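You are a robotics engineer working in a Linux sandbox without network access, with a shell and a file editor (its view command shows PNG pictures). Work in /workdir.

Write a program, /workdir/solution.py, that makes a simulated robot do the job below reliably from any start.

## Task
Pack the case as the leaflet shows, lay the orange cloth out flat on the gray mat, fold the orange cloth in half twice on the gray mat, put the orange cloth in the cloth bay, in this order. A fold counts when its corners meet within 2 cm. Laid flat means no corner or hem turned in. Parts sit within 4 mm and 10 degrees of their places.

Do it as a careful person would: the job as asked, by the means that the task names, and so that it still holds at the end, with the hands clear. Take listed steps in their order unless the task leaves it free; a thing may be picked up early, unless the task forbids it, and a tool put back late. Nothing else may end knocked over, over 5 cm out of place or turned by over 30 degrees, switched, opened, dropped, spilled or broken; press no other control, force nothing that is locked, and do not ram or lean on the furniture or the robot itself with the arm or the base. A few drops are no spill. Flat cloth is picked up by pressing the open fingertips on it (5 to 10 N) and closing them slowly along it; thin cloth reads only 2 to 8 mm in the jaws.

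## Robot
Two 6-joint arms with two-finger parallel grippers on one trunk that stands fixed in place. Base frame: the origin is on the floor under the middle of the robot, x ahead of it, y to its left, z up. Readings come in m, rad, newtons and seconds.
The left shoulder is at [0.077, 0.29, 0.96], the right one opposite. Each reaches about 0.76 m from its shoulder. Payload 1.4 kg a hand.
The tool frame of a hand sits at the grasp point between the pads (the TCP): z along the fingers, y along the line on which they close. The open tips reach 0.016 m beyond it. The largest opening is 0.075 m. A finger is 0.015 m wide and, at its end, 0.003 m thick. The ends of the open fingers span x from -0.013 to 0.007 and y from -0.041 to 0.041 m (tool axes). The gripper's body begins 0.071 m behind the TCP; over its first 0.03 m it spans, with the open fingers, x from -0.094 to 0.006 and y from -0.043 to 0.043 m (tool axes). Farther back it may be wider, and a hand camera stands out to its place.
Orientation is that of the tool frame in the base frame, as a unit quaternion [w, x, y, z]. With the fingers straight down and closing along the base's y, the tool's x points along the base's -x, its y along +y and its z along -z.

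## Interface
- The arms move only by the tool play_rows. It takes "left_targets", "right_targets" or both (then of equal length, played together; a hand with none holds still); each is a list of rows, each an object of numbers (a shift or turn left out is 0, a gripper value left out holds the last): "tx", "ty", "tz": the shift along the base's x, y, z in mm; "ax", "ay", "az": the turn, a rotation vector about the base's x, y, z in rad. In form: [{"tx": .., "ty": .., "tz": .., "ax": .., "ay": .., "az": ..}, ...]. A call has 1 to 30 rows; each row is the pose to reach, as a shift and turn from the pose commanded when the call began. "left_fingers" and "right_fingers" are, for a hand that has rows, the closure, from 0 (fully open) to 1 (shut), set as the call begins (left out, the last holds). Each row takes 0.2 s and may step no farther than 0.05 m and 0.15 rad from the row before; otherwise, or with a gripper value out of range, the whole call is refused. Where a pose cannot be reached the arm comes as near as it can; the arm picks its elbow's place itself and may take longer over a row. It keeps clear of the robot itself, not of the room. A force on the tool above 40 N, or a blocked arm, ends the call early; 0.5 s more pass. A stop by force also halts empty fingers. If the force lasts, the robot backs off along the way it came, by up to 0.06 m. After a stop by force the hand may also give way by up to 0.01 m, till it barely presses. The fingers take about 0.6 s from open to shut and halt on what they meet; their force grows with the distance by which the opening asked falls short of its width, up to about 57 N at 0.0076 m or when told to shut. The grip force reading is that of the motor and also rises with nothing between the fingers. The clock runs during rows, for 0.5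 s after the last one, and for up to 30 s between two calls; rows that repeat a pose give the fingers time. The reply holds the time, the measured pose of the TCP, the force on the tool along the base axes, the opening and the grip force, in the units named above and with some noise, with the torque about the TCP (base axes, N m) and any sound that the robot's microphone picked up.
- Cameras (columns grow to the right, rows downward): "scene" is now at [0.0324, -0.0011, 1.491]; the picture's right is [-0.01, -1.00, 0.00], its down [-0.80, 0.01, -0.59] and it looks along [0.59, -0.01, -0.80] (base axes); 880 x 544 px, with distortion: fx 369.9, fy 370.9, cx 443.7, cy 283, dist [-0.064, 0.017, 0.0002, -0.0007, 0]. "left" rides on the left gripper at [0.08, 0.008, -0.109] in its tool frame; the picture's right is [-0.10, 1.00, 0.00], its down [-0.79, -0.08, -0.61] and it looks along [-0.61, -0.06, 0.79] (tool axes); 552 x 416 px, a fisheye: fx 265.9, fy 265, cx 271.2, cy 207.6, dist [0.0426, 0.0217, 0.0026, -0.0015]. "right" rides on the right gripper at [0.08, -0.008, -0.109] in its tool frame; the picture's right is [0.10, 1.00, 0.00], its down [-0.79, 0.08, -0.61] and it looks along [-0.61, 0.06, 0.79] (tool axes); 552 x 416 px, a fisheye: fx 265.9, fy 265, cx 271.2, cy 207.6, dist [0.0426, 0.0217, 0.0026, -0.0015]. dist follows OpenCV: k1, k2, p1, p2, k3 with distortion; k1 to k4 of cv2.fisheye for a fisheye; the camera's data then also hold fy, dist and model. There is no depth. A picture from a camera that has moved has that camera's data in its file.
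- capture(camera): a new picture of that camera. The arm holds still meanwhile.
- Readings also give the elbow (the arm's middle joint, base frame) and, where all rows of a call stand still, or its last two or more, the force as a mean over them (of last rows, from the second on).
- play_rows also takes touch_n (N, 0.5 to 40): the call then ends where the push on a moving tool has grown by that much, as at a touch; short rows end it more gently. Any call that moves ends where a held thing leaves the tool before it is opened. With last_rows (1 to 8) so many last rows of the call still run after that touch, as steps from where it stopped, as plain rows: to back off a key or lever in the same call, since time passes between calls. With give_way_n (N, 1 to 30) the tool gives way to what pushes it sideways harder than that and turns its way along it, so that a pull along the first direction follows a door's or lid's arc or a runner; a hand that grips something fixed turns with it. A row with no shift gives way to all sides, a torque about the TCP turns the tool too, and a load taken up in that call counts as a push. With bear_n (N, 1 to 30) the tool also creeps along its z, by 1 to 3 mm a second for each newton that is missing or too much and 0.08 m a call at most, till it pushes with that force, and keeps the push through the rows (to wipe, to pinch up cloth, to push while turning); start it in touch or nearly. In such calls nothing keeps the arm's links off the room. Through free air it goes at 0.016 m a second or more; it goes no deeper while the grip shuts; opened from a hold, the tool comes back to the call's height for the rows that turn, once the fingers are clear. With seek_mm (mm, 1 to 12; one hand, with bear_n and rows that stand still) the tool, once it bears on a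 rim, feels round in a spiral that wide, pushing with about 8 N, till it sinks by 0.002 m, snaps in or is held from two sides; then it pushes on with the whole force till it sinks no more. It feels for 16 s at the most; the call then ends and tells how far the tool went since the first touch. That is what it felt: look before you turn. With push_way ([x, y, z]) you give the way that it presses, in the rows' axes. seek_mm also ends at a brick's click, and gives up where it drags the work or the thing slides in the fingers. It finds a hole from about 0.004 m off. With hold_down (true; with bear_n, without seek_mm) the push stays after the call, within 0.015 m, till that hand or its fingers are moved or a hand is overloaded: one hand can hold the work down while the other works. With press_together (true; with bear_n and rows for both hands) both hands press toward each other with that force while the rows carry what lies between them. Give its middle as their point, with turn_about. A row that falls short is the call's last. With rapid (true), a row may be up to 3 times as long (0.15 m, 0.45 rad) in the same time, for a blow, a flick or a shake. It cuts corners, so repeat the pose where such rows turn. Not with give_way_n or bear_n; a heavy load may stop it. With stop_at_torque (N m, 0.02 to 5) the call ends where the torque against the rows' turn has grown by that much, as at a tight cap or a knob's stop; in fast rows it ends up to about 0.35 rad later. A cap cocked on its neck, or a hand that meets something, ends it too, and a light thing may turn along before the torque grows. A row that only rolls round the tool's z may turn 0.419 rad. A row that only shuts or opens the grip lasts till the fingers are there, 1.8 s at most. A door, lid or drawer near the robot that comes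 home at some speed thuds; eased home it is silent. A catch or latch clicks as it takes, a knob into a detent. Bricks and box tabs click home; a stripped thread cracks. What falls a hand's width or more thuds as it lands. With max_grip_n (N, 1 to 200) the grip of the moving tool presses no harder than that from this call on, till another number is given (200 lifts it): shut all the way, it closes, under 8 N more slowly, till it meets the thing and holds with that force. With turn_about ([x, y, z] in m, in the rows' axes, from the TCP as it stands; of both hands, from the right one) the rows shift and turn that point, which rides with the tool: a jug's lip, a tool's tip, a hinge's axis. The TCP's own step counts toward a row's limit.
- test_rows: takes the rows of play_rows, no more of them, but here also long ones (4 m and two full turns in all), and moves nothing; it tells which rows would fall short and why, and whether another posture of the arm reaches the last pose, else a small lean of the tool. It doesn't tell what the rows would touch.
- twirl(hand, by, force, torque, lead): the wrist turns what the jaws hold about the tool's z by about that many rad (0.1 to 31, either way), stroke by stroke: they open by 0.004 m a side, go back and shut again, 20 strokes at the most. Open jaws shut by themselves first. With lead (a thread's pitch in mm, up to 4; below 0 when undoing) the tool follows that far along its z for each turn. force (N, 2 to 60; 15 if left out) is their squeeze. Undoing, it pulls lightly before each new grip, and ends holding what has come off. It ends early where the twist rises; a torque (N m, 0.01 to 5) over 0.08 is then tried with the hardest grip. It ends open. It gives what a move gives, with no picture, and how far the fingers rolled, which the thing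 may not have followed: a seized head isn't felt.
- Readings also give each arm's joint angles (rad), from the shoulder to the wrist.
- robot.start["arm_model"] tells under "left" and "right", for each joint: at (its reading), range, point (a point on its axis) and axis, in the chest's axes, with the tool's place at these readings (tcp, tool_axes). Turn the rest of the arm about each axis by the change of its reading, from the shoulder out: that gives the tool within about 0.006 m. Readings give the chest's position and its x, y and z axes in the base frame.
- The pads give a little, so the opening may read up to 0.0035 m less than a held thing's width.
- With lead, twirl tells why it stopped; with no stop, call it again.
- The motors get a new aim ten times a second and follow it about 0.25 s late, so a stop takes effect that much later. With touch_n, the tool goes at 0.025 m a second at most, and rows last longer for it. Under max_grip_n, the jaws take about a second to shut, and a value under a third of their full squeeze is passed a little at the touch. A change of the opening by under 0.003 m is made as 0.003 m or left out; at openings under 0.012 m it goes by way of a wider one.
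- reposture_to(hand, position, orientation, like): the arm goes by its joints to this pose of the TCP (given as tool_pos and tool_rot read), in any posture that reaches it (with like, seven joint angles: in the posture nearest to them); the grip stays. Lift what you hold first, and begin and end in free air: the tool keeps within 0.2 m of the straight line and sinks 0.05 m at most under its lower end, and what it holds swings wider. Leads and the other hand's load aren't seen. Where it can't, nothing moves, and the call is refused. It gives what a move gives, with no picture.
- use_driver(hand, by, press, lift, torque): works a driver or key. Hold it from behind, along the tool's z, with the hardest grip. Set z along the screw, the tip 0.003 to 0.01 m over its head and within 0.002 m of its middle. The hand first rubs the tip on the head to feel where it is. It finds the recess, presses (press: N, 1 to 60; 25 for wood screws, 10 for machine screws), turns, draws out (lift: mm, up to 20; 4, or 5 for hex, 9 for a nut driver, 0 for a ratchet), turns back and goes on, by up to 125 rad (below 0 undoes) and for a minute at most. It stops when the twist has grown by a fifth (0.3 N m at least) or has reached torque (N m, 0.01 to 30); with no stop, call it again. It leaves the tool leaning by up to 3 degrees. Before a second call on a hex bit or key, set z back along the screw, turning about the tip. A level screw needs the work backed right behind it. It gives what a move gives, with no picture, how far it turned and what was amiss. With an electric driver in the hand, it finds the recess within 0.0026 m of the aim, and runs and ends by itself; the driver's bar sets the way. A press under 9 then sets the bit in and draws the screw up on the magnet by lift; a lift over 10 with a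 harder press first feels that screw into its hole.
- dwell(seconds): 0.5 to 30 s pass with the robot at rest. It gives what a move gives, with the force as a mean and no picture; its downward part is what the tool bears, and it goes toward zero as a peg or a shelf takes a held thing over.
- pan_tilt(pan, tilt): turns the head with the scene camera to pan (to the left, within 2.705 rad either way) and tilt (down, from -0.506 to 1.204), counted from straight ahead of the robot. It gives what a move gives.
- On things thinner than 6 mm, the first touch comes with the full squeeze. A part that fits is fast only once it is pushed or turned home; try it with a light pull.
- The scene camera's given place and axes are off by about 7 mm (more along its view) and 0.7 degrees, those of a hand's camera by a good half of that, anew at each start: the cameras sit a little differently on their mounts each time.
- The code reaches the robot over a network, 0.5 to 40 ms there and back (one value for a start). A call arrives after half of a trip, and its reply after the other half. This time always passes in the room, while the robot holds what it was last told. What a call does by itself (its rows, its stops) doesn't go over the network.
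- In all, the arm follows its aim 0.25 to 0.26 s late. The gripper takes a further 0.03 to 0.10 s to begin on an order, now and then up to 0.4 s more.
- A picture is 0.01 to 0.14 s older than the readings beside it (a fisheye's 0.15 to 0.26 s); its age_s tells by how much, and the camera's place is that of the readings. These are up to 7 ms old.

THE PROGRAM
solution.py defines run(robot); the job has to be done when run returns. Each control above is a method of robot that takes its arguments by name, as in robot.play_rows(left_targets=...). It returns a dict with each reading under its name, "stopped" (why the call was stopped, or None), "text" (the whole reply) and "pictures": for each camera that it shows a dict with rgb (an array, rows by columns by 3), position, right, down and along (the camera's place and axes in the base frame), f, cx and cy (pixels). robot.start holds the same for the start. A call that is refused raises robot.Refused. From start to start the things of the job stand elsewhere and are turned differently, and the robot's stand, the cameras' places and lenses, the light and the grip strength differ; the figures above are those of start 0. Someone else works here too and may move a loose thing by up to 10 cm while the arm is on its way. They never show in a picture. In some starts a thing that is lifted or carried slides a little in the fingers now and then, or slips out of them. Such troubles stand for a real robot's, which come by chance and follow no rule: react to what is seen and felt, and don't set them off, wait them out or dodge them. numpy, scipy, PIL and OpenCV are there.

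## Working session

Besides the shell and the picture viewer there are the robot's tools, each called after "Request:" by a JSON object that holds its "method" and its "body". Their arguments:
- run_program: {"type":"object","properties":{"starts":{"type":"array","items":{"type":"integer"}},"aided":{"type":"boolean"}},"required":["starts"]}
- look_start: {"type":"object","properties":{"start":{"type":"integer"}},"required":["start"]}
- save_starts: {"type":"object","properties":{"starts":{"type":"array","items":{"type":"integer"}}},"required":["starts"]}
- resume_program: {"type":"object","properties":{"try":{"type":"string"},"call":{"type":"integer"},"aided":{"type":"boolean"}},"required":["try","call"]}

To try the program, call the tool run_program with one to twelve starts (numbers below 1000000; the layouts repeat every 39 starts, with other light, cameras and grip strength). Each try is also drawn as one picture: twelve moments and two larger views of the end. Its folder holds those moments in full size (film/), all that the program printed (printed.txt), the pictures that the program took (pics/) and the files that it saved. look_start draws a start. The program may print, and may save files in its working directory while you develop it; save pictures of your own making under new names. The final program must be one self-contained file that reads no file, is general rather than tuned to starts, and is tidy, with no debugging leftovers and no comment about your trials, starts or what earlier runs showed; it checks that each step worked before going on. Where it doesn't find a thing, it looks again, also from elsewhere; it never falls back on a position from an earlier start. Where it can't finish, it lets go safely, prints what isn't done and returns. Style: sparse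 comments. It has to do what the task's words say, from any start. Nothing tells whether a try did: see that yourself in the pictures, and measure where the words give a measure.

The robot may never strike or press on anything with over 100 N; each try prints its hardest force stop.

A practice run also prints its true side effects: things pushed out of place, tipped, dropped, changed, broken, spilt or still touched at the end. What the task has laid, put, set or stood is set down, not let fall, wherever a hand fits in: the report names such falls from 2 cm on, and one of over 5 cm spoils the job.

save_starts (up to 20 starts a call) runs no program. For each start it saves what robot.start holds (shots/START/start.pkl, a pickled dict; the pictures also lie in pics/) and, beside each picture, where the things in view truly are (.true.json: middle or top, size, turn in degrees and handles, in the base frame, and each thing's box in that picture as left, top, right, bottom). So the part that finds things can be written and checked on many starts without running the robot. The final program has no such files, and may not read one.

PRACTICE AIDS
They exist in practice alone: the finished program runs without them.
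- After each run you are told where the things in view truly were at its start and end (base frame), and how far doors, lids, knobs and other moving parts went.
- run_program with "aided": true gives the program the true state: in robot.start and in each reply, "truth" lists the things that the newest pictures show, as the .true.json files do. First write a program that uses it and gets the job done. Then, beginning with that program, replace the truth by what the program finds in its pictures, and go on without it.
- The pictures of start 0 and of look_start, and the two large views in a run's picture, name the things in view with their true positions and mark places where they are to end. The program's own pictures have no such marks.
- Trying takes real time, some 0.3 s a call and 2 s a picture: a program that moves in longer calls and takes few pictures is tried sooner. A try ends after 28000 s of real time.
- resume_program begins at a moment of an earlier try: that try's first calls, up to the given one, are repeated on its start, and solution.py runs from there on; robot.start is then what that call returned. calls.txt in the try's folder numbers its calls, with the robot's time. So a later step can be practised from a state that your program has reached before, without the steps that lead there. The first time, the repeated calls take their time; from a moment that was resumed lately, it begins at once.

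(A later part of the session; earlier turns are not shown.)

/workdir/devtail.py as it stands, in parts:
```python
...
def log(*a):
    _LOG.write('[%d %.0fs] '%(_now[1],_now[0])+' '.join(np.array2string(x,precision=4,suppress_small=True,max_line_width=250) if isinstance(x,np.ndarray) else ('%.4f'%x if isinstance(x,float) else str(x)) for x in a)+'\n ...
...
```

Request:
{"method": "run_program", "body": {"starts": [77,82,85,87,80,38,43,46], "aided": true}}

```text
start 77: the program ran to its end; ended at 169 s after 104 calls; force stops 0; side effects: none; picture: runs/060_start77/film.png
truly, at the start (base frame, m): splicing block middle [0.242, -0.442, 0.764], turned -81.0 degrees; leader roll middle [0.267, -0.328, 0.757], turned -71.0 degrees; leader roll middle [0.46, -0.516, 0.748], turned 61.0 degrees; splicing roll middle [0.317, -0.41, 0.757], turned -90.0 degrees; head brush middle [0.34, -0.459, 0.775], turned -100.0 degrees; oil bottle middle [0.37, -0.364, 0.786], turned -145.0 degrees; head cleaner bottle middle [0.477, -0.371, 0.787], turned -36.0 degrees; swab tube middle [0.327, -0.522, 0.779], turned -66.0 degrees; orange cloth middle [0.354, 0.149, 0.756], its own corners [[0.312, 0.244, 0.741], [0.357, 0.175, 0.74], [0.441, 0.103, 0.741], [0.264, 0.095, 0.741]], 29% lying open; gray mat top [0.345, 0.14, 0.74], turned -90.0 degrees; cloth bay top [0.408, -0.182, 0.753], turned -90.0 degrees; tape care case middle [0.345, -0.182, 0.774], turned -90.0 degrees; case board middle [0.345, -0.26, 0.744], turned -90.0 degrees; case leaflet middle [0.652, 0.02, 0.873], turned -85.0 degrees; blue t-shirt middle [0.635, -0.446, 0.775], its own corners (two of the hem, then the upper outer ends) [[0.63, -0.527, 0.742], [0.612, -0.451, 0.741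], [0.733, -0.43, 0.741], [0.562, -0.507, 0.743]], the middle of its top edge [0.688, -0.354, 0.742], 17% lying open
truly, at the end (base frame, m): splicing block middle [0.225, -0.24, 0.768], turned 90.0 degrees; leader roll middle [0.227, -0.114, 0.779], turned 7.0 degrees; splicing roll middle [0.226, -0.175, 0.779], turned -19.0 degrees; oil bottle middle [0.37, -0.364, 0.786], turned -145.0 degrees; head cleaner bottle middle [0.477, -0.371, 0.787], turned -36.0 degrees; orange cloth middle [0.354, 0.149, 0.756], its own corners [[0.312, 0.244, 0.741], [0.357, 0.175, 0.74], [0.441, 0.103, 0.741], [0.264, 0.095, 0.741]], 29% lying open; gray mat top [0.345, 0.14, 0.74], turned -90.0 degrees; cloth bay top [0.408, -0.182, 0.753], turned -90.0 degrees; tape care case middle [0.345, -0.182, 0.774], turned -90.0 degrees; case board middle [0.345, -0.26, 0.744], turned -90.0 degrees

start 82: the program ran to its end; ended at 210 s after 117 calls; force stops 1, the hardest at 40 N; side effects: none; picture: runs/060_start82/film.png
truly, at the start (base frame, m): splicing block middle [0.289, -0.515, 0.761], turned -138.0 degrees; leader roll middle [0.519, -0.376, 0.757], turned -172.0 degrees; leader roll middle [0.383, -0.537, 0.748], turned 70.0 degrees; splicing roll middle [0.512, -0.541, 0.748], turned -126.0 degrees; head brush middle [0.44, -0.449, 0.784], turned -168.0 degrees; oil bottle middle [0.449, -0.583, 0.777], turned -101.0 degrees; head cleaner bottle middle [0.427, -0.373, 0.787], turned -105.0 degrees; swab tube middle [0.365, -0.408, 0.788], turned 50.0 degrees; orange cloth middle [0.349, 0.141, 0.754], its own corners [[0.34, 0.259, 0.741], [0.364, 0.176, 0.741], [0.417, 0.072, 0.741], [0.421, 0.143, 0.741]], 25% lying open; gray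 mat top [0.395, 0.09, 0.74], turned -90.0 degrees; cloth bay top [0.458, -0.232, 0.753], turned -90.0 degrees; case board middle [0.395, -0.31, 0.744], turned -90.0 degrees; tape care case middle [0.395, -0.232, 0.774], turned -90.0 degrees; case leaflet middle [0.729, 0.008, 0.873], turned -73.0 degrees
truly, at the end (base frame, m): splicing block middle [0.277, -0.291, 0.768], turned -91.0 degrees; leader roll middle [0.277, -0.164, 0.779], turned -68.0 degrees; leader roll middle [0.383, -0.537, 0.748], turned 70.0 degrees; splicing roll middle [0.277, -0.223, 0.779], turned -45.0 degrees; head brush middle [0.44, -0.449, 0.784], turned -168.0 degrees; head cleaner bottle middle [0.427, -0.373, 0.787], turned -105.0 degrees; swab tube middle [0.365, -0.408, 0.788], turned 50.0 degrees; orange cloth middle [0.349, 0.141, 0.754], its own corners [[0.34, 0.259, 0.741], [0.364, 0.176, 0.741], [0.417, 0.072, 0.741], [0.421, 0.143, 0.741]], 25% lying open; gray mat top [0.395, 0.09, 0.74], turned -90.0 degrees; cloth bay top [0.459, -0.232, 0.753], turned -90.0 degrees; tape care case middle [0.396, -0.232, 0.774], turned -90.0 degrees; case board middle [0.395, -0.31, 0.744], turned -90.0 degrees
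Trying again: a part was moved

start 85: the program ran to its end; ended at 285 s after 189 calls; force stops 0; side effects: none; picture: runs/060_start85/film.png
truly, at the start (base frame, m): splicing block middle [0.474, -0.631, 0.755], turned 26.0 degrees; leader roll middle [0.389, -0.611, 0.748], turned 139.0 degrees; leader roll middle [0.383, -0.499, 0.757], turned -84.0 degrees; splicing roll middle [0.292, -0.558, 0.753], turned -172.0 degrees; head brush middle [0.461, -0.47, 0.784], turned 12.0 degrees; oil bottle middle [0.252, -0.619, 0.777], turned -132.0 degrees; head cleaner bottle middle [0.519, -0.488, 0.787], turned -111.0 degrees; swab tube middle [0.355, -0.419, 0.788], turned 50.0 degrees; orange cloth middle [0.414, 0.115, 0.757], its own corners [[0.416, 0.23, 0.741], [0.421, 0.134, 0.741], [0.478, 0.009, 0.741], [0.332, 0.11, 0.741]], 27% lying open; gray mat top [0.395, 0.04, 0.74], turned -90.0 degrees; cloth bay top [0.458, -0.282, 0.753], turned -90.0 degrees; case board middle [0.395, -0.36, 0.744], turned -90.0 degrees; tape care case middle [0.395, -0.282, 0.774], turned -90.0 degrees
truly, at the end (base frame, m): splicing block middle [0.471, -0.627, 0.755], turned 25.0 degrees; leader roll middle [0.277, -0.217, 0.779], turned -108.0 degrees; leader roll middle [0.383, -0.5, 0.757], turned -84.0 degrees; splicing roll middle [0.277, -0.277, 0.779], turned -3.0 degrees; head brush middle [0.461, -0.471, 0.784], turned 12.0 degrees; head cleaner bottle middle [0.519, -0.488, 0.787], turned -111.0 degrees; swab tube middle [0.355, -0.42, 0.788], turned 50.0 degrees; orange cloth middle [0.414, 0.115, 0.757], its own corners [[0.416, 0.23, 0.741], [0.421, 0.134, 0.741], [0.478, 0.009, 0.741], [0.332, 0.11, 0.741]], 27% lying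 open; gray mat top [0.395, 0.04, 0.74], turned -90.0 degrees; cloth bay top [0.459, -0.283, 0.753], turned -90.0 degrees; blue t-shirt middle [0.685, -0.546, 0.775], its own corners (two of the hem, then the upper outer ends) [[0.68, -0.627, 0.742], [0.662, -0.551, 0.741], [0.783, -0.53, 0.741], [0.612, -0.607, 0.743]], the middle of its top edge [0.738, -0.454, 0.742], 17% lying open; case board middle [0.395, -0.361, 0.744], turned -90.0 degrees; tape care case middle [0.396, -0.284, 0.774], turned -90.0 degrees
Trying again: the splicing block does not go in

start 87: the program ran to its end; ended at 174 s after 97 calls; force stops 0; side effects: none; picture: runs/060_start87/film.png
truly, at the start (base frame, m): splicing block middle [0.489, -0.558, 0.755], turned -77.0 degrees; leader roll middle [0.381, -0.564, 0.748], turned 41.0 degrees; leader roll middle [0.272, -0.558, 0.748], turned 138.0 degrees; splicing roll middle [0.47, -0.383, 0.757], turned 163.0 degrees; head brush middle [0.35, -0.387, 0.784], turned -105.0 degrees; oil bottle middle [0.209, -0.446, 0.786], turned -150.0 degrees; head cleaner bottle middle [0.294, -0.384, 0.787], turned 141.0 degrees; swab tube middle [0.309, -0.463, 0.788], turned 141.0 degrees; orange cloth middle [0.372, 0.218, 0.756], its own corners [[0.36, 0.32, 0.741], [0.374, 0.24, 0.74], [0.439, 0.13, 0.741], [0.285, 0.199, 0.741]], 27% lying open; gray mat top [0.345, 0.09, 0.74], turned -90.0 degrees; cloth bay top [0.408, -0.232, 0.753], turned -90.0 degrees; case board middle [0.345, -0.31, 0.744], turned -90.0 degrees; tape care case middle [0.345, -0.232, 0.774], turned -90.0 degrees; case leaflet middle [0.654, -0.079, 0.873], turned -87.0 degrees
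truly, at the end (base frame, m): splicing block middle [0.226, -0.291, 0.768], turned 90.0 degrees; leader roll middle [0.225, -0.164, 0.779], turned 117.0 degrees; leader roll middle [0.272, -0.558, 0.748], turned 138.0 degrees; splicing roll middle [0.225, -0.225, 0.779], turned -153.0 degrees; head brush middle [0.35, -0.387, 0.784], turned -105.0 degrees; oil bottle middle [0.209, -0.446, 0.786], turned -150.0 degrees; head cleaner bottle middle [0.294, -0.384, 0.787], turned 141.0 degrees; swab tube middle [0.309, -0.463, 0.788], turned 141.0 degrees; orange cloth middle [0.372, 0.218, 0.756], its own corners [[0.36, 0.32, 0.741], [0.374, 0.24, 0.74], [0.439, 0.13, 0.741], [0.285, 0.199, 0.741]], 27% lying open; gray mat top [0.345, 0.09, 0.74], turned -90.0 degrees; cloth bay top [0.408, -0.232, 0.753], turned -90.0 degrees; case board middle [0.345, -0.31, 0.744], turned -90.0 degrees; tape care case middle [0.345, -0.232, 0.774], turned -90.0 degrees; blue t-shirt middle [0.635, -0.496, 0.775], its own corners (two of the hem, then the upper outer ends) [[0.63, -0.577, 0.742], [0.612, -0.501, 0.741], [0.733, -0.48, 0.741], [0.562, -0.557, 0.743]], the middle of its top edge [0.688, -0.404, 0.742], 17% lying open
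Trying again: the splicing block is not at its place

start 80: the program ran to its end; ended at 171 s after 104 calls; force stops 0; side effects: none; picture: runs/060_start80/film.png
truly, at the start (base frame, m): splicing block middle [0.448, -0.397, 0.764], turned -48.0 degrees; leader roll middle [0.485, -0.504, 0.748], turned -138.0 degrees; leader roll middle [0.38, -0.495, 0.748], turned 165.0 degrees; splicing roll middle [0.307, -0.44, 0.757], turned -14.0 degrees; head brush middle [0.379, -0.392, 0.784], turned 73.0 degrees; oil bottle middle [0.32, -0.354, 0.786], turned 80.0 degrees; head cleaner bottle middle [0.461, -0.328, 0.787], turned -90.0 degrees; swab tube middle [0.235, -0.524, 0.779], turned -110.0 degrees; orange cloth middle [0.361, 0.221, 0.756], its own corners [[0.362, 0.337, 0.741], [0.387, 0.263, 0.741], [0.438, 0.139, 0.741], [0.259, 0.183, 0.741]], 30% lying open; gray mat top [0.345, 0.14, 0.74], turned -90.0 degrees; cloth bay top [0.408, -0.182, 0.753], turned -90.0 degrees; tape care case middle [0.345, -0.182, 0.774], turned -90.0 degrees; case board middle [0.345, -0.26, 0.744], turned -90.0 degrees
truly, at the end (base frame, m): splicing block middle [0.226, -0.24, 0.768], turned 91.0 degrees; leader roll middle [0.226, -0.115, 0.779], turned 42.0 degrees; splicing roll middle [0.227, -0.175, 0.779], turned 31.0 degrees; head brush middle [0.379, -0.392, 0.784], turned 73.0 degrees; oil bottle middle [0.32, -0.354, 0.786], turned 80.0 degrees; head cleaner bottle middle [0.461, -0.328, 0.787], turned -90.0 degrees; swab tube middle [0.235, -0.524, 0.779], turned -110.0 degrees; orange cloth middle [0.361, 0.221, 0.756], its own corners [[0.362, 0.337, 0.741], [0.387, 0.263, 0.741], [0.438, 0.139, 0.741], [0.259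, 0.183, 0.741]], 30% lying open; gray mat top [0.345, 0.14, 0.74], turned -90.0 degrees; cloth bay top [0.408, -0.182, 0.753], turned -90.0 degrees; tape care case middle [0.345, -0.182, 0.774], turned -90.0 degrees; case board middle [0.345, -0.26, 0.744], turned -90.0 degrees

start 38: the program ran to its end; ended at 163 s after 96 calls; force stops 0; side effects: none; picture: runs/060_start38/film.png
truly, at the start (base frame, m): splicing block middle [0.242, -0.442, 0.764], turned -81.0 degrees; leader roll middle [0.267, -0.328, 0.757], turned -71.0 degrees; leader roll middle [0.46, -0.516, 0.748], turned 61.0 degrees; splicing roll middle [0.317, -0.41, 0.757], turned -90.0 degrees; head brush middle [0.34, -0.459, 0.775], turned -100.0 degrees; oil bottle middle [0.37, -0.364, 0.786], turned -145.0 degrees; head cleaner bottle middle [0.477, -0.371, 0.787], turned -36.0 degrees; swab tube middle [0.327, -0.522, 0.779], turned -66.0 degrees; orange cloth middle [0.354, 0.149, 0.756], its own corners [[0.312, 0.244, 0.741], [0.357, 0.175, 0.74], [0.441, 0.103, 0.741], [0.264, 0.095, 0.741]], 29% lying open; gray mat top [0.345, 0.14, 0.74], turned -90.0 degrees; cloth bay top [0.408, -0.182, 0.753], turned -90.0 degrees; tape care case middle [0.345, -0.182, 0.774], turned -90.0 degrees; case board middle [0.345, -0.26, 0.744], turned -90.0 degrees; case leaflet middle [0.652, 0.02, 0.873], turned -85.0 degrees
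truly, at the end (base frame, m): splicing block middle [0.227, -0.241, 0.768], turned 90.0 degrees; leader roll middle [0.225, -0.115, 0.779], turned 7.0 degrees; splicing roll middle [0.226, -0.175, 0.779], turned -26.0 degrees; oil bottle middle [0.37, -0.364, 0.786], turned -145.0 degrees; head cleaner bottle middle [0.477, -0.371, 0.787], turned -36.0 degrees; orange cloth middle [0.354, 0.149, 0.756], its own corners [[0.312, 0.244, 0.741], [0.357, 0.175, 0.74], [0.441, 0.103, 0.741], [0.264, 0.095, 0.741]], 29% lying open; gray mat top [0.345, 0.14, 0.74], turned -90.0 degrees; cloth bay top [0.408, -0.182, 0.753], turned -90.0 degrees; tape care case middle [0.345, -0.182, 0.774], turned -90.0 degrees; case board middle [0.345, -0.26, 0.744], turned -90.0 degrees

start 43: the program ran to its end; ended at 164 s after 93 calls; force stops 0; side effects: none; picture: runs/060_start43/film.png
truly, at the start (base frame, m): splicing block middle [0.289, -0.515, 0.761], turned -138.0 degrees; leader roll middle [0.519, -0.376, 0.757], turned -172.0 degrees; leader roll middle [0.383, -0.537, 0.748], turned 70.0 degrees; splicing roll middle [0.512, -0.541, 0.748], turned -126.0 degrees; head brush middle [0.44, -0.449, 0.784], turned -168.0 degrees; oil bottle middle [0.449, -0.583, 0.777], turned -101.0 degrees; head cleaner bottle middle [0.427, -0.373, 0.787], turned -105.0 degrees; swab tube middle [0.365, -0.408, 0.788], turned 50.0 degrees; orange cloth middle [0.349, 0.141, 0.754], its own corners [[0.34, 0.259, 0.741], [0.364, 0.176, 0.741], [0.417, 0.072, 0.741], [0.421, 0.143, 0.741]], 25% lying open; gray mat top [0.395, 0.09, 0.74], turned -90.0 degrees; cloth bay top [0.458, -0.232, 0.753], turned -90.0 degrees; case board middle [0.395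, -0.31, 0.744], turned -90.0 degrees; tape care case middle [0.395, -0.232, 0.774], turned -90.0 degrees
truly, at the end (base frame, m): splicing block middle [0.275, -0.289, 0.768], turned 90.0 degrees; leader roll middle [0.275, -0.164, 0.779], turned -65.0 degrees; leader roll middle [0.383, -0.537, 0.748], turned 70.0 degrees; splicing roll middle [0.276, -0.224, 0.779], turned -49.0 degrees; head brush middle [0.44, -0.449, 0.784], turned -168.0 degrees; head cleaner bottle middle [0.427, -0.373, 0.787], turned -105.0 degrees; swab tube middle [0.365, -0.408, 0.788], turned 50.0 degrees; orange cloth middle [0.349, 0.141, 0.754], its own corners [[0.34, 0.259, 0.741], [0.364, 0.176, 0.741], [0.417, 0.072, 0.741], [0.421, 0.143, 0.741]], 25% lying open; gray mat top [0.395, 0.09, 0.74], turned -90.0 degrees; cloth bay top [0.458, -0.232, 0.753], turned -90.0 degrees; tape care case middle [0.395, -0.232, 0.774], turned -90.0 degrees; case board middle [0.395, -0.31, 0.744], turned -90.0 degrees

start 46: the program ran to its end; ended at 278 s after 192 calls; force stops 0; side effects: care block is still touched; picture: runs/060_start46/film.png
truly, at the start (base frame, m): splicing block middle [0.474, -0.631, 0.755], turned 26.0 degrees; leader roll middle [0.389, -0.611, 0.748], turned 139.0 degrees; leader roll middle [0.383, -0.499, 0.757], turned -84.0 degrees; splicing roll middle [0.292, -0.558, 0.753], turned -172.0 degrees; head brush middle [0.461, -0.47, 0.784], turned 12.0 degrees; oil bottle middle [0.252, -0.619, 0.777], turned -132.0 degrees; head cleaner bottle middle [0.519, -0.488, 0.787], turned -111.0 degrees; swab tube middle [0.355, -0.419, 0.788], turned 50.0 degrees; orange cloth middle [0.414, 0.115, 0.757], its own corners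 [[0.416, 0.23, 0.741], [0.421, 0.134, 0.741], [0.478, 0.009, 0.741], [0.332, 0.11, 0.741]], 27% lying open; gray mat top [0.395, 0.04, 0.74], turned -90.0 degrees; cloth bay top [0.458, -0.282, 0.753], turned -90.0 degrees; case board middle [0.395, -0.36, 0.744], turned -90.0 degrees; tape care case middle [0.395, -0.282, 0.774], turned -90.0 degrees
truly, at the end (base frame, m): splicing block middle [0.468, -0.627, 0.766], turned 25.0 degrees; leader roll middle [0.276, -0.216, 0.779], turned -121.0 degrees; leader roll middle [0.383, -0.499, 0.757], turned -84.0 degrees; splicing roll middle [0.276, -0.275, 0.779], turned 7.0 degrees; head brush middle [0.461, -0.47, 0.784], turned 12.0 degrees; oil bottle middle [0.252, -0.619, 0.777], turned -132.0 degrees; head cleaner bottle middle [0.519, -0.488, 0.787], turned -111.0 degrees; swab tube middle [0.355, -0.419, 0.788], turned 50.0 degrees; orange cloth middle [0.414, 0.115, 0.757], its own corners [[0.416, 0.23, 0.741], [0.421, 0.134, 0.741], [0.478, 0.009, 0.741], [0.332, 0.11, 0.741]], 27% lying open; gray mat top [0.395, 0.04, 0.74], turned -90.0 degrees; cloth bay top [0.459, -0.282, 0.753], turned -90.0 degrees; blue t-shirt middle [0.685, -0.546, 0.775], its own corners (two of the hem, then the upper outer ends) [[0.68, -0.627, 0.742], [0.662, -0.551, 0.741], [0.783, -0.53, 0.741], [0.612, -0.607, 0.743]], the middle of its top edge [0.738, -0.454, 0.742], 17% lying open; case board middle [0.395, -0.36, 0.744], turned -90.0 degrees; tape care case middle [0.395, -0.283, 0.774], turned -90.0 degrees
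Trying again: the splicing block does not go in
```

```bash
cd /workdir; cat > /tmp/blk.py <<'EOF'
import sys,re,pickle,numpy as np
for d in sys.argv[1:]:
    start,rec=pickle.load(open('runs/%s/rec.pkl'%d,'rb')); on=False; print('==',d)
    for l in open('runs/%s/log.txt'%d):
        if 'plan splicing block' in l: on=True
        if not on: continue
        m=re.match(r'\[(\d+) \d+s\] *(.*)',l)
        if not m: continue
        s=re.sub(r'(\.\d)\d+',r'\1',m[2]) if not any(k in l for k in('BELIEF','plan','still','grip','sits','anchor')) else re.sub(r'(\.\d\d\d)\d+',r'\1',m[2])
        if 'BELIEF' in l:
            T={t['name']:t for t in rec[int(m[1])-1][2].get('truth',[])}; s=s.split('tool z')[0][7:]
            if 'splicing block' in T and 'tape care case' in T:
                b=T['splicing block']; c=np.array(T['tape care case']['centre'])
                s='B '+s+' TRUE %s turn %s top %s'%(((np.array(b['centre'])-(c[0]-.119,c[1]-.059,.768))*1000).round().tolist(),b.get('turn_deg',b.get('turn')),b.get('top_z'))
        print(m[1],re.sub(r'\s+',' ',s)[:190])
EOF
python3 - <<'EOF'
import pickle
s,r=pickle.load(open('/workdir/runs/060_start46/rec.pkl','rb'))
print([t for t in s['truth'] if t['name'] in('splicing block','tape care case')])
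EOF
python3 /tmp/blk.py 060_start46 | head -120
```

```text
[{'name': 'splicing block', 'centre': [0.474, -0.631, 0.755], 'size': [0.068, 0.022, 0.03], 'yaw': 26.0, 'tilt': 0, 'foot_top_z': [0.74, 0.77]}, {'name': 'tape care case', 'centre': [0.395, -0.282, 0.774], 'size': [0.206, 0.312, 0.05], 'yaw': -90.0, 'tilt': 0, 'foot_top_z': [0.749, 0.799]}]
== 060_start46
81 plan splicing block 1.896 [[0.47, -0.638, 0.775, 0.3, -2.69], [0.272, -0.351, 0.79, 0.3, -1.563]] blocked 1
83 plan splicing block 2.866 [[0.469, -0.639, 0.777, 0.42, -2.69], [0.272, -0.352, 0.792, 0.42, -1.563]] blocked 1
85 plan splicing block 2.993 [[0.471, -0.638, 0.775, 0.15, -2.69], [0.272, -0.349, 0.79, 0.15, -1.563]] blocked 1
87 plan splicing block 3.098 [[0.465, -0.641, 0.775, 0.55, 0.451], [0.272, -0.344, 0.79, 0.55, -1.563]] blocked 0
89 near splicing block [-0.1 -2.7 0.0] 0.7 0.3 1.0 True
91 near splicing block [-1.5 -0.5 -0.0] 0.7 0.3 1.0 True
92 line up [ 0.4 -0.6 -1.3 2.8 -3.7 -0.7]
93 grip 0.021 0.022 56.900 [-0.365 0.673 0.600 0.271 0.865 -0.784]
94 B [ 197.518 -290.701 -12.784] tilt [-0.001 -0.002] TRUE [198.0, -289.0, -13.0] turn None top None
94 anchor splicing block [ 1.187 -0.093 -0.420 -0.006 0.022 0.026] 0.712 0.645 True
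97 B [-2.246 0.207 27.169] tilt [-0.015 -0.019] TRUE [-2.0, -1.0, 27.0] turn None top None
97 still 0.725 35 True
98 line up [ 0.8 -0.4 0.7 -3.8 -7.3 -5.9 ]
99 line up [ 0.6 -0.1 0.8 -2.2 -2.1 -3.2]
100 B [-0.546 0.346 19.143] tilt [-0.001 -0.002] TRUE [-1.0, -1.0, 19.0] turn None top None
100 still 0.682 35 True
100 miss [ 0.5 -0.3 1.1 -1.4 -2.4 -6.1]
101 pushed [-0.1 0.3 -6.7 9.1 -1.9 -5.7] [-1.4 2.6 8.5]
102 B [-0.018 -1.006 17.439] tilt [ 0.008 -0.001] TRUE [0.0, -2.0, 18.0] turn None top None
102 still 0.742 35 True
102 depth -0.1 [ 0.0 0.8 -0.0 8.3 -1.8 -8.1]
102 anchor splicing block [ 0.030 -0.025 0.144 -0.132 0.101 -0.204] 0.281 0.574 True
104 line up [ 0.4 0.1 0.4 1.1 -6.0 -5.6]
105 B [-0.668 -0.407 19.794] tilt [-0.000 -0.005 ] TRUE [-1.0, -2.0, 20.0] turn None top None
105 still 0.933 33 True
105 miss [ 0.5 0.4 0.5 -0.7 -5.0 -6.2]
106 pushed [ 0.6 -0.0 -6.7 0.1 -6.3 -5.8] [-2.0 1.7 11.6]
107 B [-1.073 -0.419 17.652] tilt [-0.001 -0.005] TRUE [-1.0, -2.0, 18.0] turn None top None
107 still 0.904 33 True
107 depth -0.3 [ 1.0 0.4 -0.3 -1.0 -5.1 -7.2]
109 line up [ 0.6 0.0 0.7 0.4 -3.2 -2.3]
110 B [-0.714 0.914 19.814] tilt [-0.001 -0.002] TRUE [-1.0, -1.0, 20.0] turn None top None
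110 still 0.923 33 True
110 miss [ 0.6 0.4 0.4 -1.6 -2.3 -5.4]
111 pushed [-0.1 0.9 -6.2 4.3 -0.5 -5.9] [-2.0 1.8 9.6]
112 B [ 0.001 -0.199 17.478] tilt [ 0.004 -0.001] TRUE [0.0, -2.0, 18.0] turn None top None
112 still 0.873 33 True
112 depth -0.1 [-0.0 1.4 -0.1 3.9 -1.8 -6.0]
114 line up [ 0.7 0.1 0.7 2.7 -0.2 -3.9]
115 B [-0.627 -2.384 19.682] tilt [0.001 0.000] TRUE [-1.0, -4.0, 20.0] turn None top None
115 still 0.900 33 True
115 miss [ 0.6 1.0 0.6 0.9 0.5 -4.6 ]
116 line up [ 0.9 0.5 0.3 0.8 -3.5 -4.5]
117 line up [ 1.0 0.3 0.8 0.0 -7.1 -0.7]
118 line up [ 0.2 -0.5 -0.1 -1.5 0.9 4.3]
119 B [-0.161 -1.196 20.522] tilt [-0.002 0.000] TRUE [0.0, -3.0, 21.0] turn None top None
119 still 0.953 33 True
119 miss [ 0.1 -0.0 -0.2 -2.7 0.5 4.6]
120 pushed [ 0.3 -0.4 -6.5 -2.0 -2.3 2.6] [-2.3 3.5 12.4]
121 B [-0.869 -1.276 17.671] tilt [-0.001 -0.003] TRUE [-1.0, -3.0, 18.0] turn None top None
121 still 0.899 33 True
121 depth -0.3 [ 0.7 -0.0 -0.3 -0.9 -3.6 2.5]
123 line up [ 1.1 0.0 0.5 1.3 -5.5 -4.2]
124 line up [ 0.3 -0.0 0.1 -3.4 -8.1 -2.7]
125 B [-0.383 2.490 20.296] tilt [-0.003 -0.007] TRUE [0.0, 1.0, 21.0] turn None top None
125 still 0.860 33 True
125 miss [ 0.2 0.1 -0.0 -3.5 -7.4 -3.4]
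126 pushed [ 0.9 -0.2 -6.6 -1.0 -10.7 -3.8 ] [-1.6 1.6 10.9 ]
127 B [-1.499 2.552 17.657] tilt [-0.002 -0.010] TRUE [-2.0, 1.0, 18.0] turn None top None
127 still 0.835 33 True
127 depth -0.3 [ 1.2 0.0 -0.3 -1.8 -10.3 -4.5]
129 line up [-0.0 -0.3 0.3 -2.4 -5.5 -2.8]
130 B [-0.289 -2.990 20.075] tilt [-0.002 -0.005] TRUE [0.0, -5.0, 20.0] turn None top None
130 still 0.890 33 True
130 miss [ 0.2 0.4 0.2 -2.7 -5.7 -2.5]
131 pushed [-0.9 1.2 -6.2 7.4 -3.3 -4.2] [-1.1 2.7 9.5]
132 B [ 0.435 -4.926 17.242] tilt [ 0.008 -0.004] TRUE [0.0, -7.0, 18.0] turn None top None
132 still 0.932 33 True
132 depth 0.0 [-0.4 2.1 0.1 8.8 -4.6 -4.1]
134 line up [ 0.8 1.2 0.4 4.3 -6.3 -4.8]
135 line up [ 0.1 -0.0 0.4 -4.1 -4.9 -3.8]
136 B [ 0.845 -0.102 19.884] tilt [-0.004 -0.004] TRUE [1.0, -2.0, 20.0] turn None top None
136 still 0.929 33 True
136 miss [ 0.2 0.2 0.3 -4.4 -4.8 -3.9]
137 pushed [ 0.1 0.6 -6.2 5.7 -4.9 -5.0] [-0.7 1.6 9.6]
138 B [ 0.540 -1.632 17.37 ] tilt [ 0.006 -0.005] TRUE [1.0, -3.0, 18.0] turn None top None
138 still 0.927 33 True
138 depth -0.0 [ 0.5 1.5 -0.0 6.0 -5.3 -4.9 ]
140 line up [ 1.0 1.4 -0.0 6.6 -2.1 -1.7]
141 line up [ 1.1 0.2 1.6 -2.2 -4.2 -3.8]
142 line up [ 0.4 -0.6 0.3 -2.7 -6.9 6.1]
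143 B [-1.899 0.506 20.058] tilt [-0.005 -0.006] TRUE [-2.0, -0.0, 20.0] turn None top None
143 still 0.866 33 True
143 miss [ 0.5 -0.4 0.2 -5.1 -6.1 4.1]
144 pushed [-0.4 -0.7 -7.0 -3.2 -4.0 3.2] [-1.6 1.3 10.3]
145 B [-1.334 0.302 17.656] tilt [-0.002 -0.004] TRUE [-1.0, -1.0, 18.0] turn None top None
145 still 0.867 33 True
145 depth -0.3 [ 0.0 -0.2 -0.3 -2.5 -4.6 3.8]
149 B [ 195.392 -291.062 0.555 ] tilt [-0.010 0.008] TRUE [196.0, -288.0, 1.0] turn None top None
149 still 0.666 33 True
150 line up [ 1.7 -0.9 1.9 -9.1 -11.2 0.4]
151 line up [ 0.4 -1.5 2.9 -11.5 -6.0 4.2]
155 SETBACK the splicing block does not go in
157 plan splicing block 1.860 [[0.467, -0.642, 0.775, 0.299, -2.689], [0.272, -0.351, 0.79, 0.3, -1.563]] blocked 0
160 near splicing block [1.8 3.9 0.0] 0.7 0.6 1.0 True
162 near splicing block [ 0.5 0.0 -0.0] 0.7 0.3 1.0 True
163 line up [-0.2 0.4 -0.8 4.3 2.4 -1.3]
164 grip 0.021 0.022 57.500 [ 0.006 -0.117 0.409 -4.391 -2.432 1.368 ]
165 B [ 198.987 -287.690 -13.263] tilt [-0.001 -0.000] TRUE [197.0, -285.0, -13.0] turn None top None
165 anchor splicing block [-0.556 -0.029 -0.407 -0.247 -0.011 0.807] 0.470 0.557 False
167 B [-0.499 -0.857 28.761] tilt [ 0.006 -0.002] TRUE [0.0, -1.0, 29.0] turn None top None
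167 still 0.735 34 True
168 line up [ 1.9 0.8 2.2 5.2 -6.0 -4.7]
169 line up [-0.8 0.5 -0.4 7.7 6.2 2.7]
170 line up [-0.6 -0.1 0.6 1.5 4.8 -0.1 ]
171 B [ 1.155 1.117 19.877] tilt [0.000 0.006] TRUE [1.0, 1.0, 20.0] turn None top None
171 still 0.871 34 True
171 miss [-1.0 -1.1 0.4 0.7 6.7 -0.3]
172 line up [ 1.1 0.2 2.2 4.2 -1.9 -2.9]
173 line up [0.2 0.7 0.4 5.2 1.1 2.6]
174 B [-0.324 -0.769 19.653] tilt [0.005 0.001] TRUE [0.0, -1.0, 20.0] turn None top None
174 still 0.749 34 True
174 miss [0.3 0.6 0.6 5.3 1.5 2.7]
175 pushed [ 0.4 -0.0 -6.6 -2.6 1.9 5.1] [-1.3 0.3 7.7]
176 B [-1.145 0.479 17.643] tilt [-0.004 -0.001] TRUE [-1.0, -0.0, 18.0] turn None top None
176 still 0.670 34 True
176 depth -0.3 [ 1.1 -0.3 -0.3 -4.7 -1.1 7.2]
176 anchor splicing block [-0.756 -0.067 0.114 -0.496 -0.033 1.571] 0.284 0.538 True
178 line up [ 0.8 0.8 2.0 6.7 -0.6 1.8]
```

```bash
cd /workdir && cat src/f_plan.py src/d_parts.py; grep -n "SLOT" src/*.py
```

```text
PAD = vec(-0.002, 0.0, 0.009)
# A finger along tool z, from its root to its tip: z, how far it spans toward -x, its thickness.
FINGER_SIZE = np.array([[-0.078, -0.050, -0.012, TIP], [-0.094, -0.065, -0.030, -0.008], [0.028, 0.023, 0.0076, 0.003]])
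CLEAR_Z = 0.86
DIAGONALS = np.array([[[1, 1, 0]], [[1, -1, 0]], [[-1, 1, 0]], [[-1, -1, 0]]])


def outside(*gaps):
    gaps = np.array(gaps)
    return np.linalg.norm(np.maximum(gaps, 0), axis=0) + np.minimum(gaps.max(0), 0)


def hand_gap(points, width):
    """Distances of points in the tool's frame from the fingers, the gripper's body, the wrist and the camera."""
    x, y, z = points.T
    span, thickness = (np.interp(z, FINGER_SIZE[0], size) for size in FINGER_SIZE[1:])
    out = np.abs(y) - width / 2
    return np.min([outside(0.75 * (span - x), x - 0.006, -out, 0.9 * (out - thickness), z - TIP, -0.078 - z),
                   outside(-0.094 - x, x - 0.006, np.abs(y) - 0.05, z + 0.068, -0.135 - z),
                   outside(np.hypot(x + 0.044, y) - 0.04, z + 0.1, -0.26 - z),
                   np.sqrt((x - np.clip(x, 0, 0.086)) ** 2 + y ** 2 + (z + 0.116) ** 2) - 0.018], 0)


def hand_outline(width):
    """Points of the hand that could touch a floor, in the tool's frame."""
    z = np.linspace(-0.078, TIP, 12)
    span, thickness = (np.interp(z, FINGER_SIZE[0], size) for size in FINGER_SIZE[1:])
    fingers = [np.c_[x, side * (width / 2 + out), z] for x in (span, 0 * z + 0.006) for side in (-1, 1)
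               for out in (0 * z, thickness)]
    camera = [(0.086 + 0.017 * np.sin(a), y, 0.017 * np.cos(a) - 0.116) for a in (0, 0.8, 1.6) for y in (-0.02, 0.02)]
    return np.vstack(fingers + [camera, list(itertools.product((-0.094,), (-0.04, 0.04), (-0.07, -0.135)))])


class Room:
    """What the hand has to keep clear of."""

    def __init__(self, site, bodies=()):
        self.site = site
        y, z = np.mgrid[-0.39:0.5:0.015, 0:0.27:0.015].reshape(2, -1)
        keep = (y > -0.13) | ((y < -0.16) & (z < 0.13))
        leaflet_and_shirt = np.c_[np.where(y > -0.13, 0.19 + 0.36 * z, 0.2 + 0.5 * z), y, TABLE_Z + z][keep]
        pegs = [ring_edge(top, PEG_RADIUS, ANY, 12)[:, :3] for top in (TALL_PEG, SHORT_PEG)]
        stand = np.vstack([np.mgrid[0.04:0.166:0.0125, -0.44:0.441:0.011, 0.863:0.864].reshape(3, -1).T,
                           np.mgrid[0.165:0.166, -0.44:0.441:0.011, 0.815:0.86:0.012].reshape(3, -1).T])
        self.points = np.vstack([apply(site.poses["case"], np.vstack([leaflet_and_shirt, *pegs])), stand, *bodies])

    def clearance(self, T, width, near=None):
        """How far the hand at this pose stays from things, and how far above its least height over the floor."""
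        points = self.points if near is None else near
        outline = hand_outline(width)
        low = apply(T, outline) - (0.0025 + 0.04 * np.maximum(-outline[:, 2:], 0)) * UP
        low = low[low[:, 2] < RIM_Z + 0.01]
        return (np.min(hand_gap(apply(inverse(T), points), width), initial=0.05),
                np.min(low[:, 2] - self.site.floor(low + 0.003 * DIAGONALS), initial=0.01))

    def over_case(self, T, width):
        """Whether the hand at this pose stays above the case and its board."""
        points = apply(T, hand_outline(width)) + 0.005 * DIAGONALS
        floor = self.site.floor(points)
        return not np.any((floor > BAY_Z * self.site.within("case", points, CASE_HALF)) & (floor > TABLE_Z)
                          & (points[..., 2] < floor + 0.004))

    def around(self, point, reach=0.2):
        return self.points[np.linalg.norm(self.points - point, axis=1) < reach]


def lifted(T, width, load=None, z=CLEAR_Z):
    """The pose straight above at which the hand and its load (points in the tool's frame) stay over this height."""
    points = hand_outline(width) if load is None else np.vstack([hand_outline(width), load])
    return shifted(T, max(0.0, z - apply(T, points)[:, 2].min()) * UP)


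class Grasp:
    """A way to hold a part: the tool's pose in the part's frame."""

    def __init__(self, point, axes, width, cost=0.0):
        self.T, self.width, self.cost = pose(point, axes) @ pose(-PAD), width, cost
        self.opening = min(width + 0.02, OPEN)
        self.letting_go = min(width + 0.012, OPEN)


def plain_grasps(shape):
    ways = [(0.0, 2 * shape.radius, 0.0)]
    if isinstance(shape, Block):
        ways.append((np.pi / 2, 2 * shape.half[0], 3.0))
    return [Grasp(height * UP, facing_down(yaw, lean), width, cost + 0.3 * k + 0.5 * (lean < 0))
            for yaw, width, cost in ways for k, height in enumerate(shape.holds)
            for lean in (0, 0.15, 0.3, 0.42, 0.55, -0.15, -0.3, -0.42, -0.55)]


def turning_grasps(shape, T):
    """Grasps of a part that is off its foot, to carry it level or, by a quarter turn, to right it."""
    up = T[2, :3]
    if isinstance(shape, Block):
        points, width, yaws = np.outer((0.015, 0.021), UP), 2 * shape.half[0], (-np.pi / 2, np.pi / 2)
    else:
        bearing = np.arctan2(up[1], up[0])
        points, width, yaws = np.outer(shape.holds, UP), 2 * shape.radius, (bearing, bearing + np.pi)
    return [Grasp(point + back * up, facing_down(yaw, lean), width, 100 * back)
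            for point in points for back in (0.0, 0.003, 0.005) for yaw in yaws
            for lean in np.arange(-np.pi, np.pi, np.pi / 24)]


class Planner:
    """Chooses the grasp and the tool's poses for carrying a part from one pose to one of several others."""

    def __init__(self, arm, room):
        self.arm, self.room, self.barred = arm, room, []

    def _ranked(self, poses, width, load, steepest):
        ranked, near = [], {}
        for T, cost in poses:
            tilt = np.arccos(np.clip(-T[2, 2], -1, 1))
            if tilt > steepest or any(norm(gap(T, other)) < 0.01 for other in self.barred):
                continue
            cell = tuple(T[:2, 3] // 0.05)
            if cell not in near:
                near[cell] = self.room.around(T[:3, 3], 0.25)
            aside, above = self.room.clearance(T, width, near[cell])
            if aside > 0.002 and above > -0.0005:
                facing = unit(self.arm.base[:2] - T[:2, 3]) @ unit(T[:2, 0])
                ranked.append([cost + 3 * tilt ** 2 + 8 * max(0.0, 1 - aside / 0.018) ** 2 + 0.3 * (1 - facing),
                               T, lifted(T, width, load)])
        return sorted(ranked, key=lambda entry: entry[0])

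    def _reached(self, ranked, limit):
        best = (limit, None)
        for cost, T, high in ranked:
            if cost >= best[0]:
                break
            ease = self.arm.ease(T)
            ease = min(ease, self.arm.ease(high)) if ease > 0 else ease
            if ease > 0:
                best = min(best, (cost + 3 * max(0.0, 1 - ease / 0.3) ** 2, T), key=lambda entry: entry[0])
        return best

    def carry(self, shape, grasps, sources, goals, steepest=0.7):
        """The cheapest (cost, grasp, tool pose to pick, tool pose to place), or None. Goals come with a cost each."""
        options = []
        for grasp in grasps:
            load = apply(inverse(grasp.T), shape.hull[::5])
            picks = self._ranked([(T @ grasp.T, 0.0) for T in sources], grasp.opening, load, steepest)
            places = picks and self._ranked([(T @ grasp.T, cost) for T, cost in goals], grasp.letting_go, load, steepest)
            if places:
                options.append((grasp.cost + picks[0][0] + places[0][0], grasp, picks, places))
        best = (np.inf, None)
        for least, grasp, picks, places in sorted(options, key=lambda option: option[0]):
            if least >= best[0]:
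                break
            pick_cost, pick = self._reached(picks, best[0] - least + picks[0][0])
            if pick is not None:
                place_cost, place = self._reached(places, best[0] - grasp.cost - pick_cost)
                if place is not None:
                    best = (grasp.cost + pick_cost + place_cost, grasp, pick, place)
        return best if best[1] else None


class Lathe:
    """A round part. Its profile runs from the foot outward, up and in: (height, radius, paint up to there) in mm."""

    spins = np.arange(24) * np.pi / 12

    def __init__(self, holds, *profile):
        self.holds = np.array(holds) / 1000
        self.profile = np.array([row[:2] for row in profile], float) / 1000
        self.paints = [row[2] for row in profile[1:]]
        self.height, self.radius = self.profile.max(0)
        self.bore = self.profile[0, 1]
        steps = np.diff(self.profile, axis=0)
        self.slants = unit(steps[:, ::-1] * (-1, 1))
        areas = np.linalg.norm(steps, axis=1) * (self.profile[1:, 1] + self.profile[:-1, 1])
        areas *= [paint is not None for paint in self.paints]
        count = 160
        along = np.interp((np.arange(count) + 0.5) / count, np.r_[0, np.cumsum(areas)] / areas.sum(),
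                          np.arange(len(profile)))
        band = along.astype(int)
        angle = np.arange(count) * 2.39996
        self.skin = self._around(self.profile[band] + steps[band] * (along % 1)[:, None], angle)
        self.normals = self._around(self.slants[band], angle)
        self.skin_paints = [self.paints[k] for k in band]
        rings = [row for a, b in zip(self.profile[1:-2], self.profile[2:-1])
                 for row in np.linspace(a, b, int(norm(b - a) / 0.006) + 2)]
        self.hull = np.vstack([self._around(row, np.arange(48) * np.pi / 24) for row in rings])

    @staticmethod
    def _around(height_radius, angle):
        z, r = np.moveaxis(np.asarray(height_radius), -1, 0)
        return np.stack(np.broadcast_arrays(r * np.cos(angle), r * np.sin(angle), z), -1)

    def _inside(self, points):
        outer = self.profile[1:-1]
        r = np.hypot(points[..., 0], points[..., 1])
        limit = np.interp(points[..., 2], outer[:, 0] + 1e-7 * np.arange(len(outer)), outer[:, 1], 0, 0)
        return (r < limit - 0.0004) & (r > self.bore + 0.0004)

    def edges(self, T, view):
        """Its outline and the borders of its paints, as the view sees them at this pose."""
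        eye = apply(inverse(T), view.eye)
        bearing, away = np.arctan2(eye[1], eye[0]), np.hypot(eye[0], eye[1]) + 1e-9
        edges = []
        for k, (a, b, (up, out)) in enumerate(zip(self.profile, self.profile[1:], self.slants)):
            cosine = (a[1] - up * (eye[2] - a[0]) / out) / away if out > 0.5 else 2.0
            for angle in bearing + np.arccos(cosine) * vec(-1, 1) if abs(cosine) < 0.98 else ():
                edges.append(line_edge(self._around(a, angle), self._around(b, angle), self._around((0, 1), angle),
                                       ANY, int(norm(b - a) / 0.003 + 0.5)))
            if k:
                ring = ring_edge(a[0] * UP, a[1], ANY, int(a[1] / 0.0005))
                angle = np.arctan2(ring[:, 7], ring[:, 6])
                below, above = (np.sum(self._around(self.slants[j], angle) * unit(eye - ring[:, :3]), 1)
                                for j in (k - 1, k))
                border = self.paints[k - 1] != self.paints[k] and None not in self.paints[k - 1:k + 1]
                edges.append(ring[(below * above < 0) | (border & (np.minimum(below, above) > 0.2))])
        edges = np.vstack(edges)
        sight = edges[:, None, :3] + unit(eye - edges[:, None, :3]) * np.geomspace(0.002, 0.07, 12)[:, None]
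        return placed(edges[~self._inside(sight).any(1)], T)

    def rests(self):
        """The poses in which it can rest at the origin, and the period of each about the vertical."""
        if self.bore:
            return [(np.eye(4), 0.0)]
        return [(np.eye(4), 0.0), (pose((-self.height / 2, 0, self.radius), rot([0, np.pi / 2, 0])), 2 * np.pi)]


class Block:
    """The splicing block. Its faces are mirrors: only the one that looks up has a colour of its own."""

    half, height, radius, bore, groove = vec(0.034, 0.011, 0.015), 0.030, 0.011, 0.0, 0.003
    spins, holds = (0.0, np.pi), (0.026, 0.028)

    def __init__(self):
        middle = self.half[2] * UP
        lattice = np.mgrid[-1:1:35j, -1:1:7j, -1:1:7j].reshape(3, -1).T
        self.hull = lattice[(np.abs(lattice) > 0.99).sum(1) > 1] * self.half + middle
        faces = [(axis, side) for axis in (1, 2) for side in (-1, 1)]
        grid = np.array(list(itertools.product(np.linspace(-0.92, 0.92, 10), (-0.8, -0.5, 0.5, 0.8))))
        self.skin = np.vstack([np.insert(grid, axis, side, 1) for axis, side in faces]) * self.half + middle
        self.normals = np.repeat([side * np.eye(3)[axis] for axis, side in faces], len(grid), 0)
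        self.skin_paints = ["steel"] * len(self.skin)

    def edges(self, T, view):
        axis = 1 + int(abs(T[2, 2]) > abs(T[2, 1]))
        up, across = np.eye(3)[axis] * np.sign(T[2, axis]), np.eye(3)[3 - axis]
        middle, along = self.half[2] * UP + up * self.half, vec(1, 0, 0)
        edges = []
        for side in (-1, 1):
            for out, way, count in ((across, along, 20), (along, across, 8)):
                centre = middle + side * out * self.half
                edges.append(line_edge(centre - 0.9 * way * self.half, centre + 0.9 * way * self.half, side * out,
                                       ANY, count))
            if unit(apply(inverse(T), view.eye) - self.height * UP)[2] > 0.25:
                end = vec(0.9 * self.half[0], side * self.groove, self.height)
                edges.append(line_edge(end * (-1, 1, 1), end, (0, side, 0), BRIGHTER, 14))
        return placed(np.vstack(edges), T)

    def rests(self):
        return [(np.eye(4), np.pi), (pose((0, self.half[2], self.half[1]), rot([np.pi / 2, 0, 0])), np.pi)]

    def grooved(self, views, T):
        """How much darker than its flanks the groove shows at this pose; None if that face is in no view."""
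        points = apply(T, np.stack(np.meshgrid(np.linspace(-0.028, 0.028, 15), (-0.007, 0.0, 0.007), self.height),
                                   -1)[:, :, 0])
        depths = []
        for view in views:
            pixels = view.project(points)
            if unit(view.eye - points[1, 7]) @ T[:3, 2] > 0.2:
                light = np.log(sample(view.tones(0.8), pixels)[..., 0])[:, view.sees(pixels).all(0)]
                depths += list(np.minimum(light[0], light[2]) - light[1])
        return float(np.median(depths)) if len(depths) > 6 else None


def roll(radius, paint):
    return Lathe((11.5, 13), (0, 11, None), (0, radius, paint), (16, radius, paint), (16, 13, paint), (16, 11, "tan"))


SHAPES = {
    "splicing roll": roll(20, "white"), "red leader roll": roll(24, "red"), "green leader roll": roll(24, "green"),
    "splicing block": Block(),
    "oil bottle": Lathe((32, 35), (0, 0, None), (0, 12, None), (18, 12, "amber"), (40, 12, "cream"),
                        (44, 12, "amber"), (51, 7, "amber"), (61, 6.8, "black"), (74, 2, "black"), (74, 0, "black")),
    "head brush": Lathe((31, 33), (0, 0, None), (0, 10.3, None), (38, 10.3, "brown"), (42, 8, "brown"),
                        (53, 7, None), (70, 9.5, "tan"), (70, 0, "tan")),
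    "swab tube": Lathe((40, 50), (0, 0, None), (0, 14.6, None), (23, 14.6, "purple"), (50, 14.6, "cream"),
                       (78, 14.8, "purple"), (78, 0, "purple")),
    "cleaner bottle": Lathe((36, 42), (0, 0, None), (0, 17, None), (18, 17, "white"), (48, 17, "sky"), (53, 17, "white"),
                            (61, 9.5, "white"), (76, 9.5, "blue"), (76, 0, "blue")),
}
src/b_edges.py:187:SLOT, SLOT_HALF = vec(-0.1184, -0.0581), vec(0.0118, 0.0347)
src/b_edges.py:193:        + [box_edges(SLOT, SLOT_HALF, FOAM_Z, BRIGHTER, 0.0035),
src/g_pack.py:8:     ("splicing block", (*SLOT, FOAM_Z - POCKET_DEPTH), np.pi / 2, FOAM_Z)],
```

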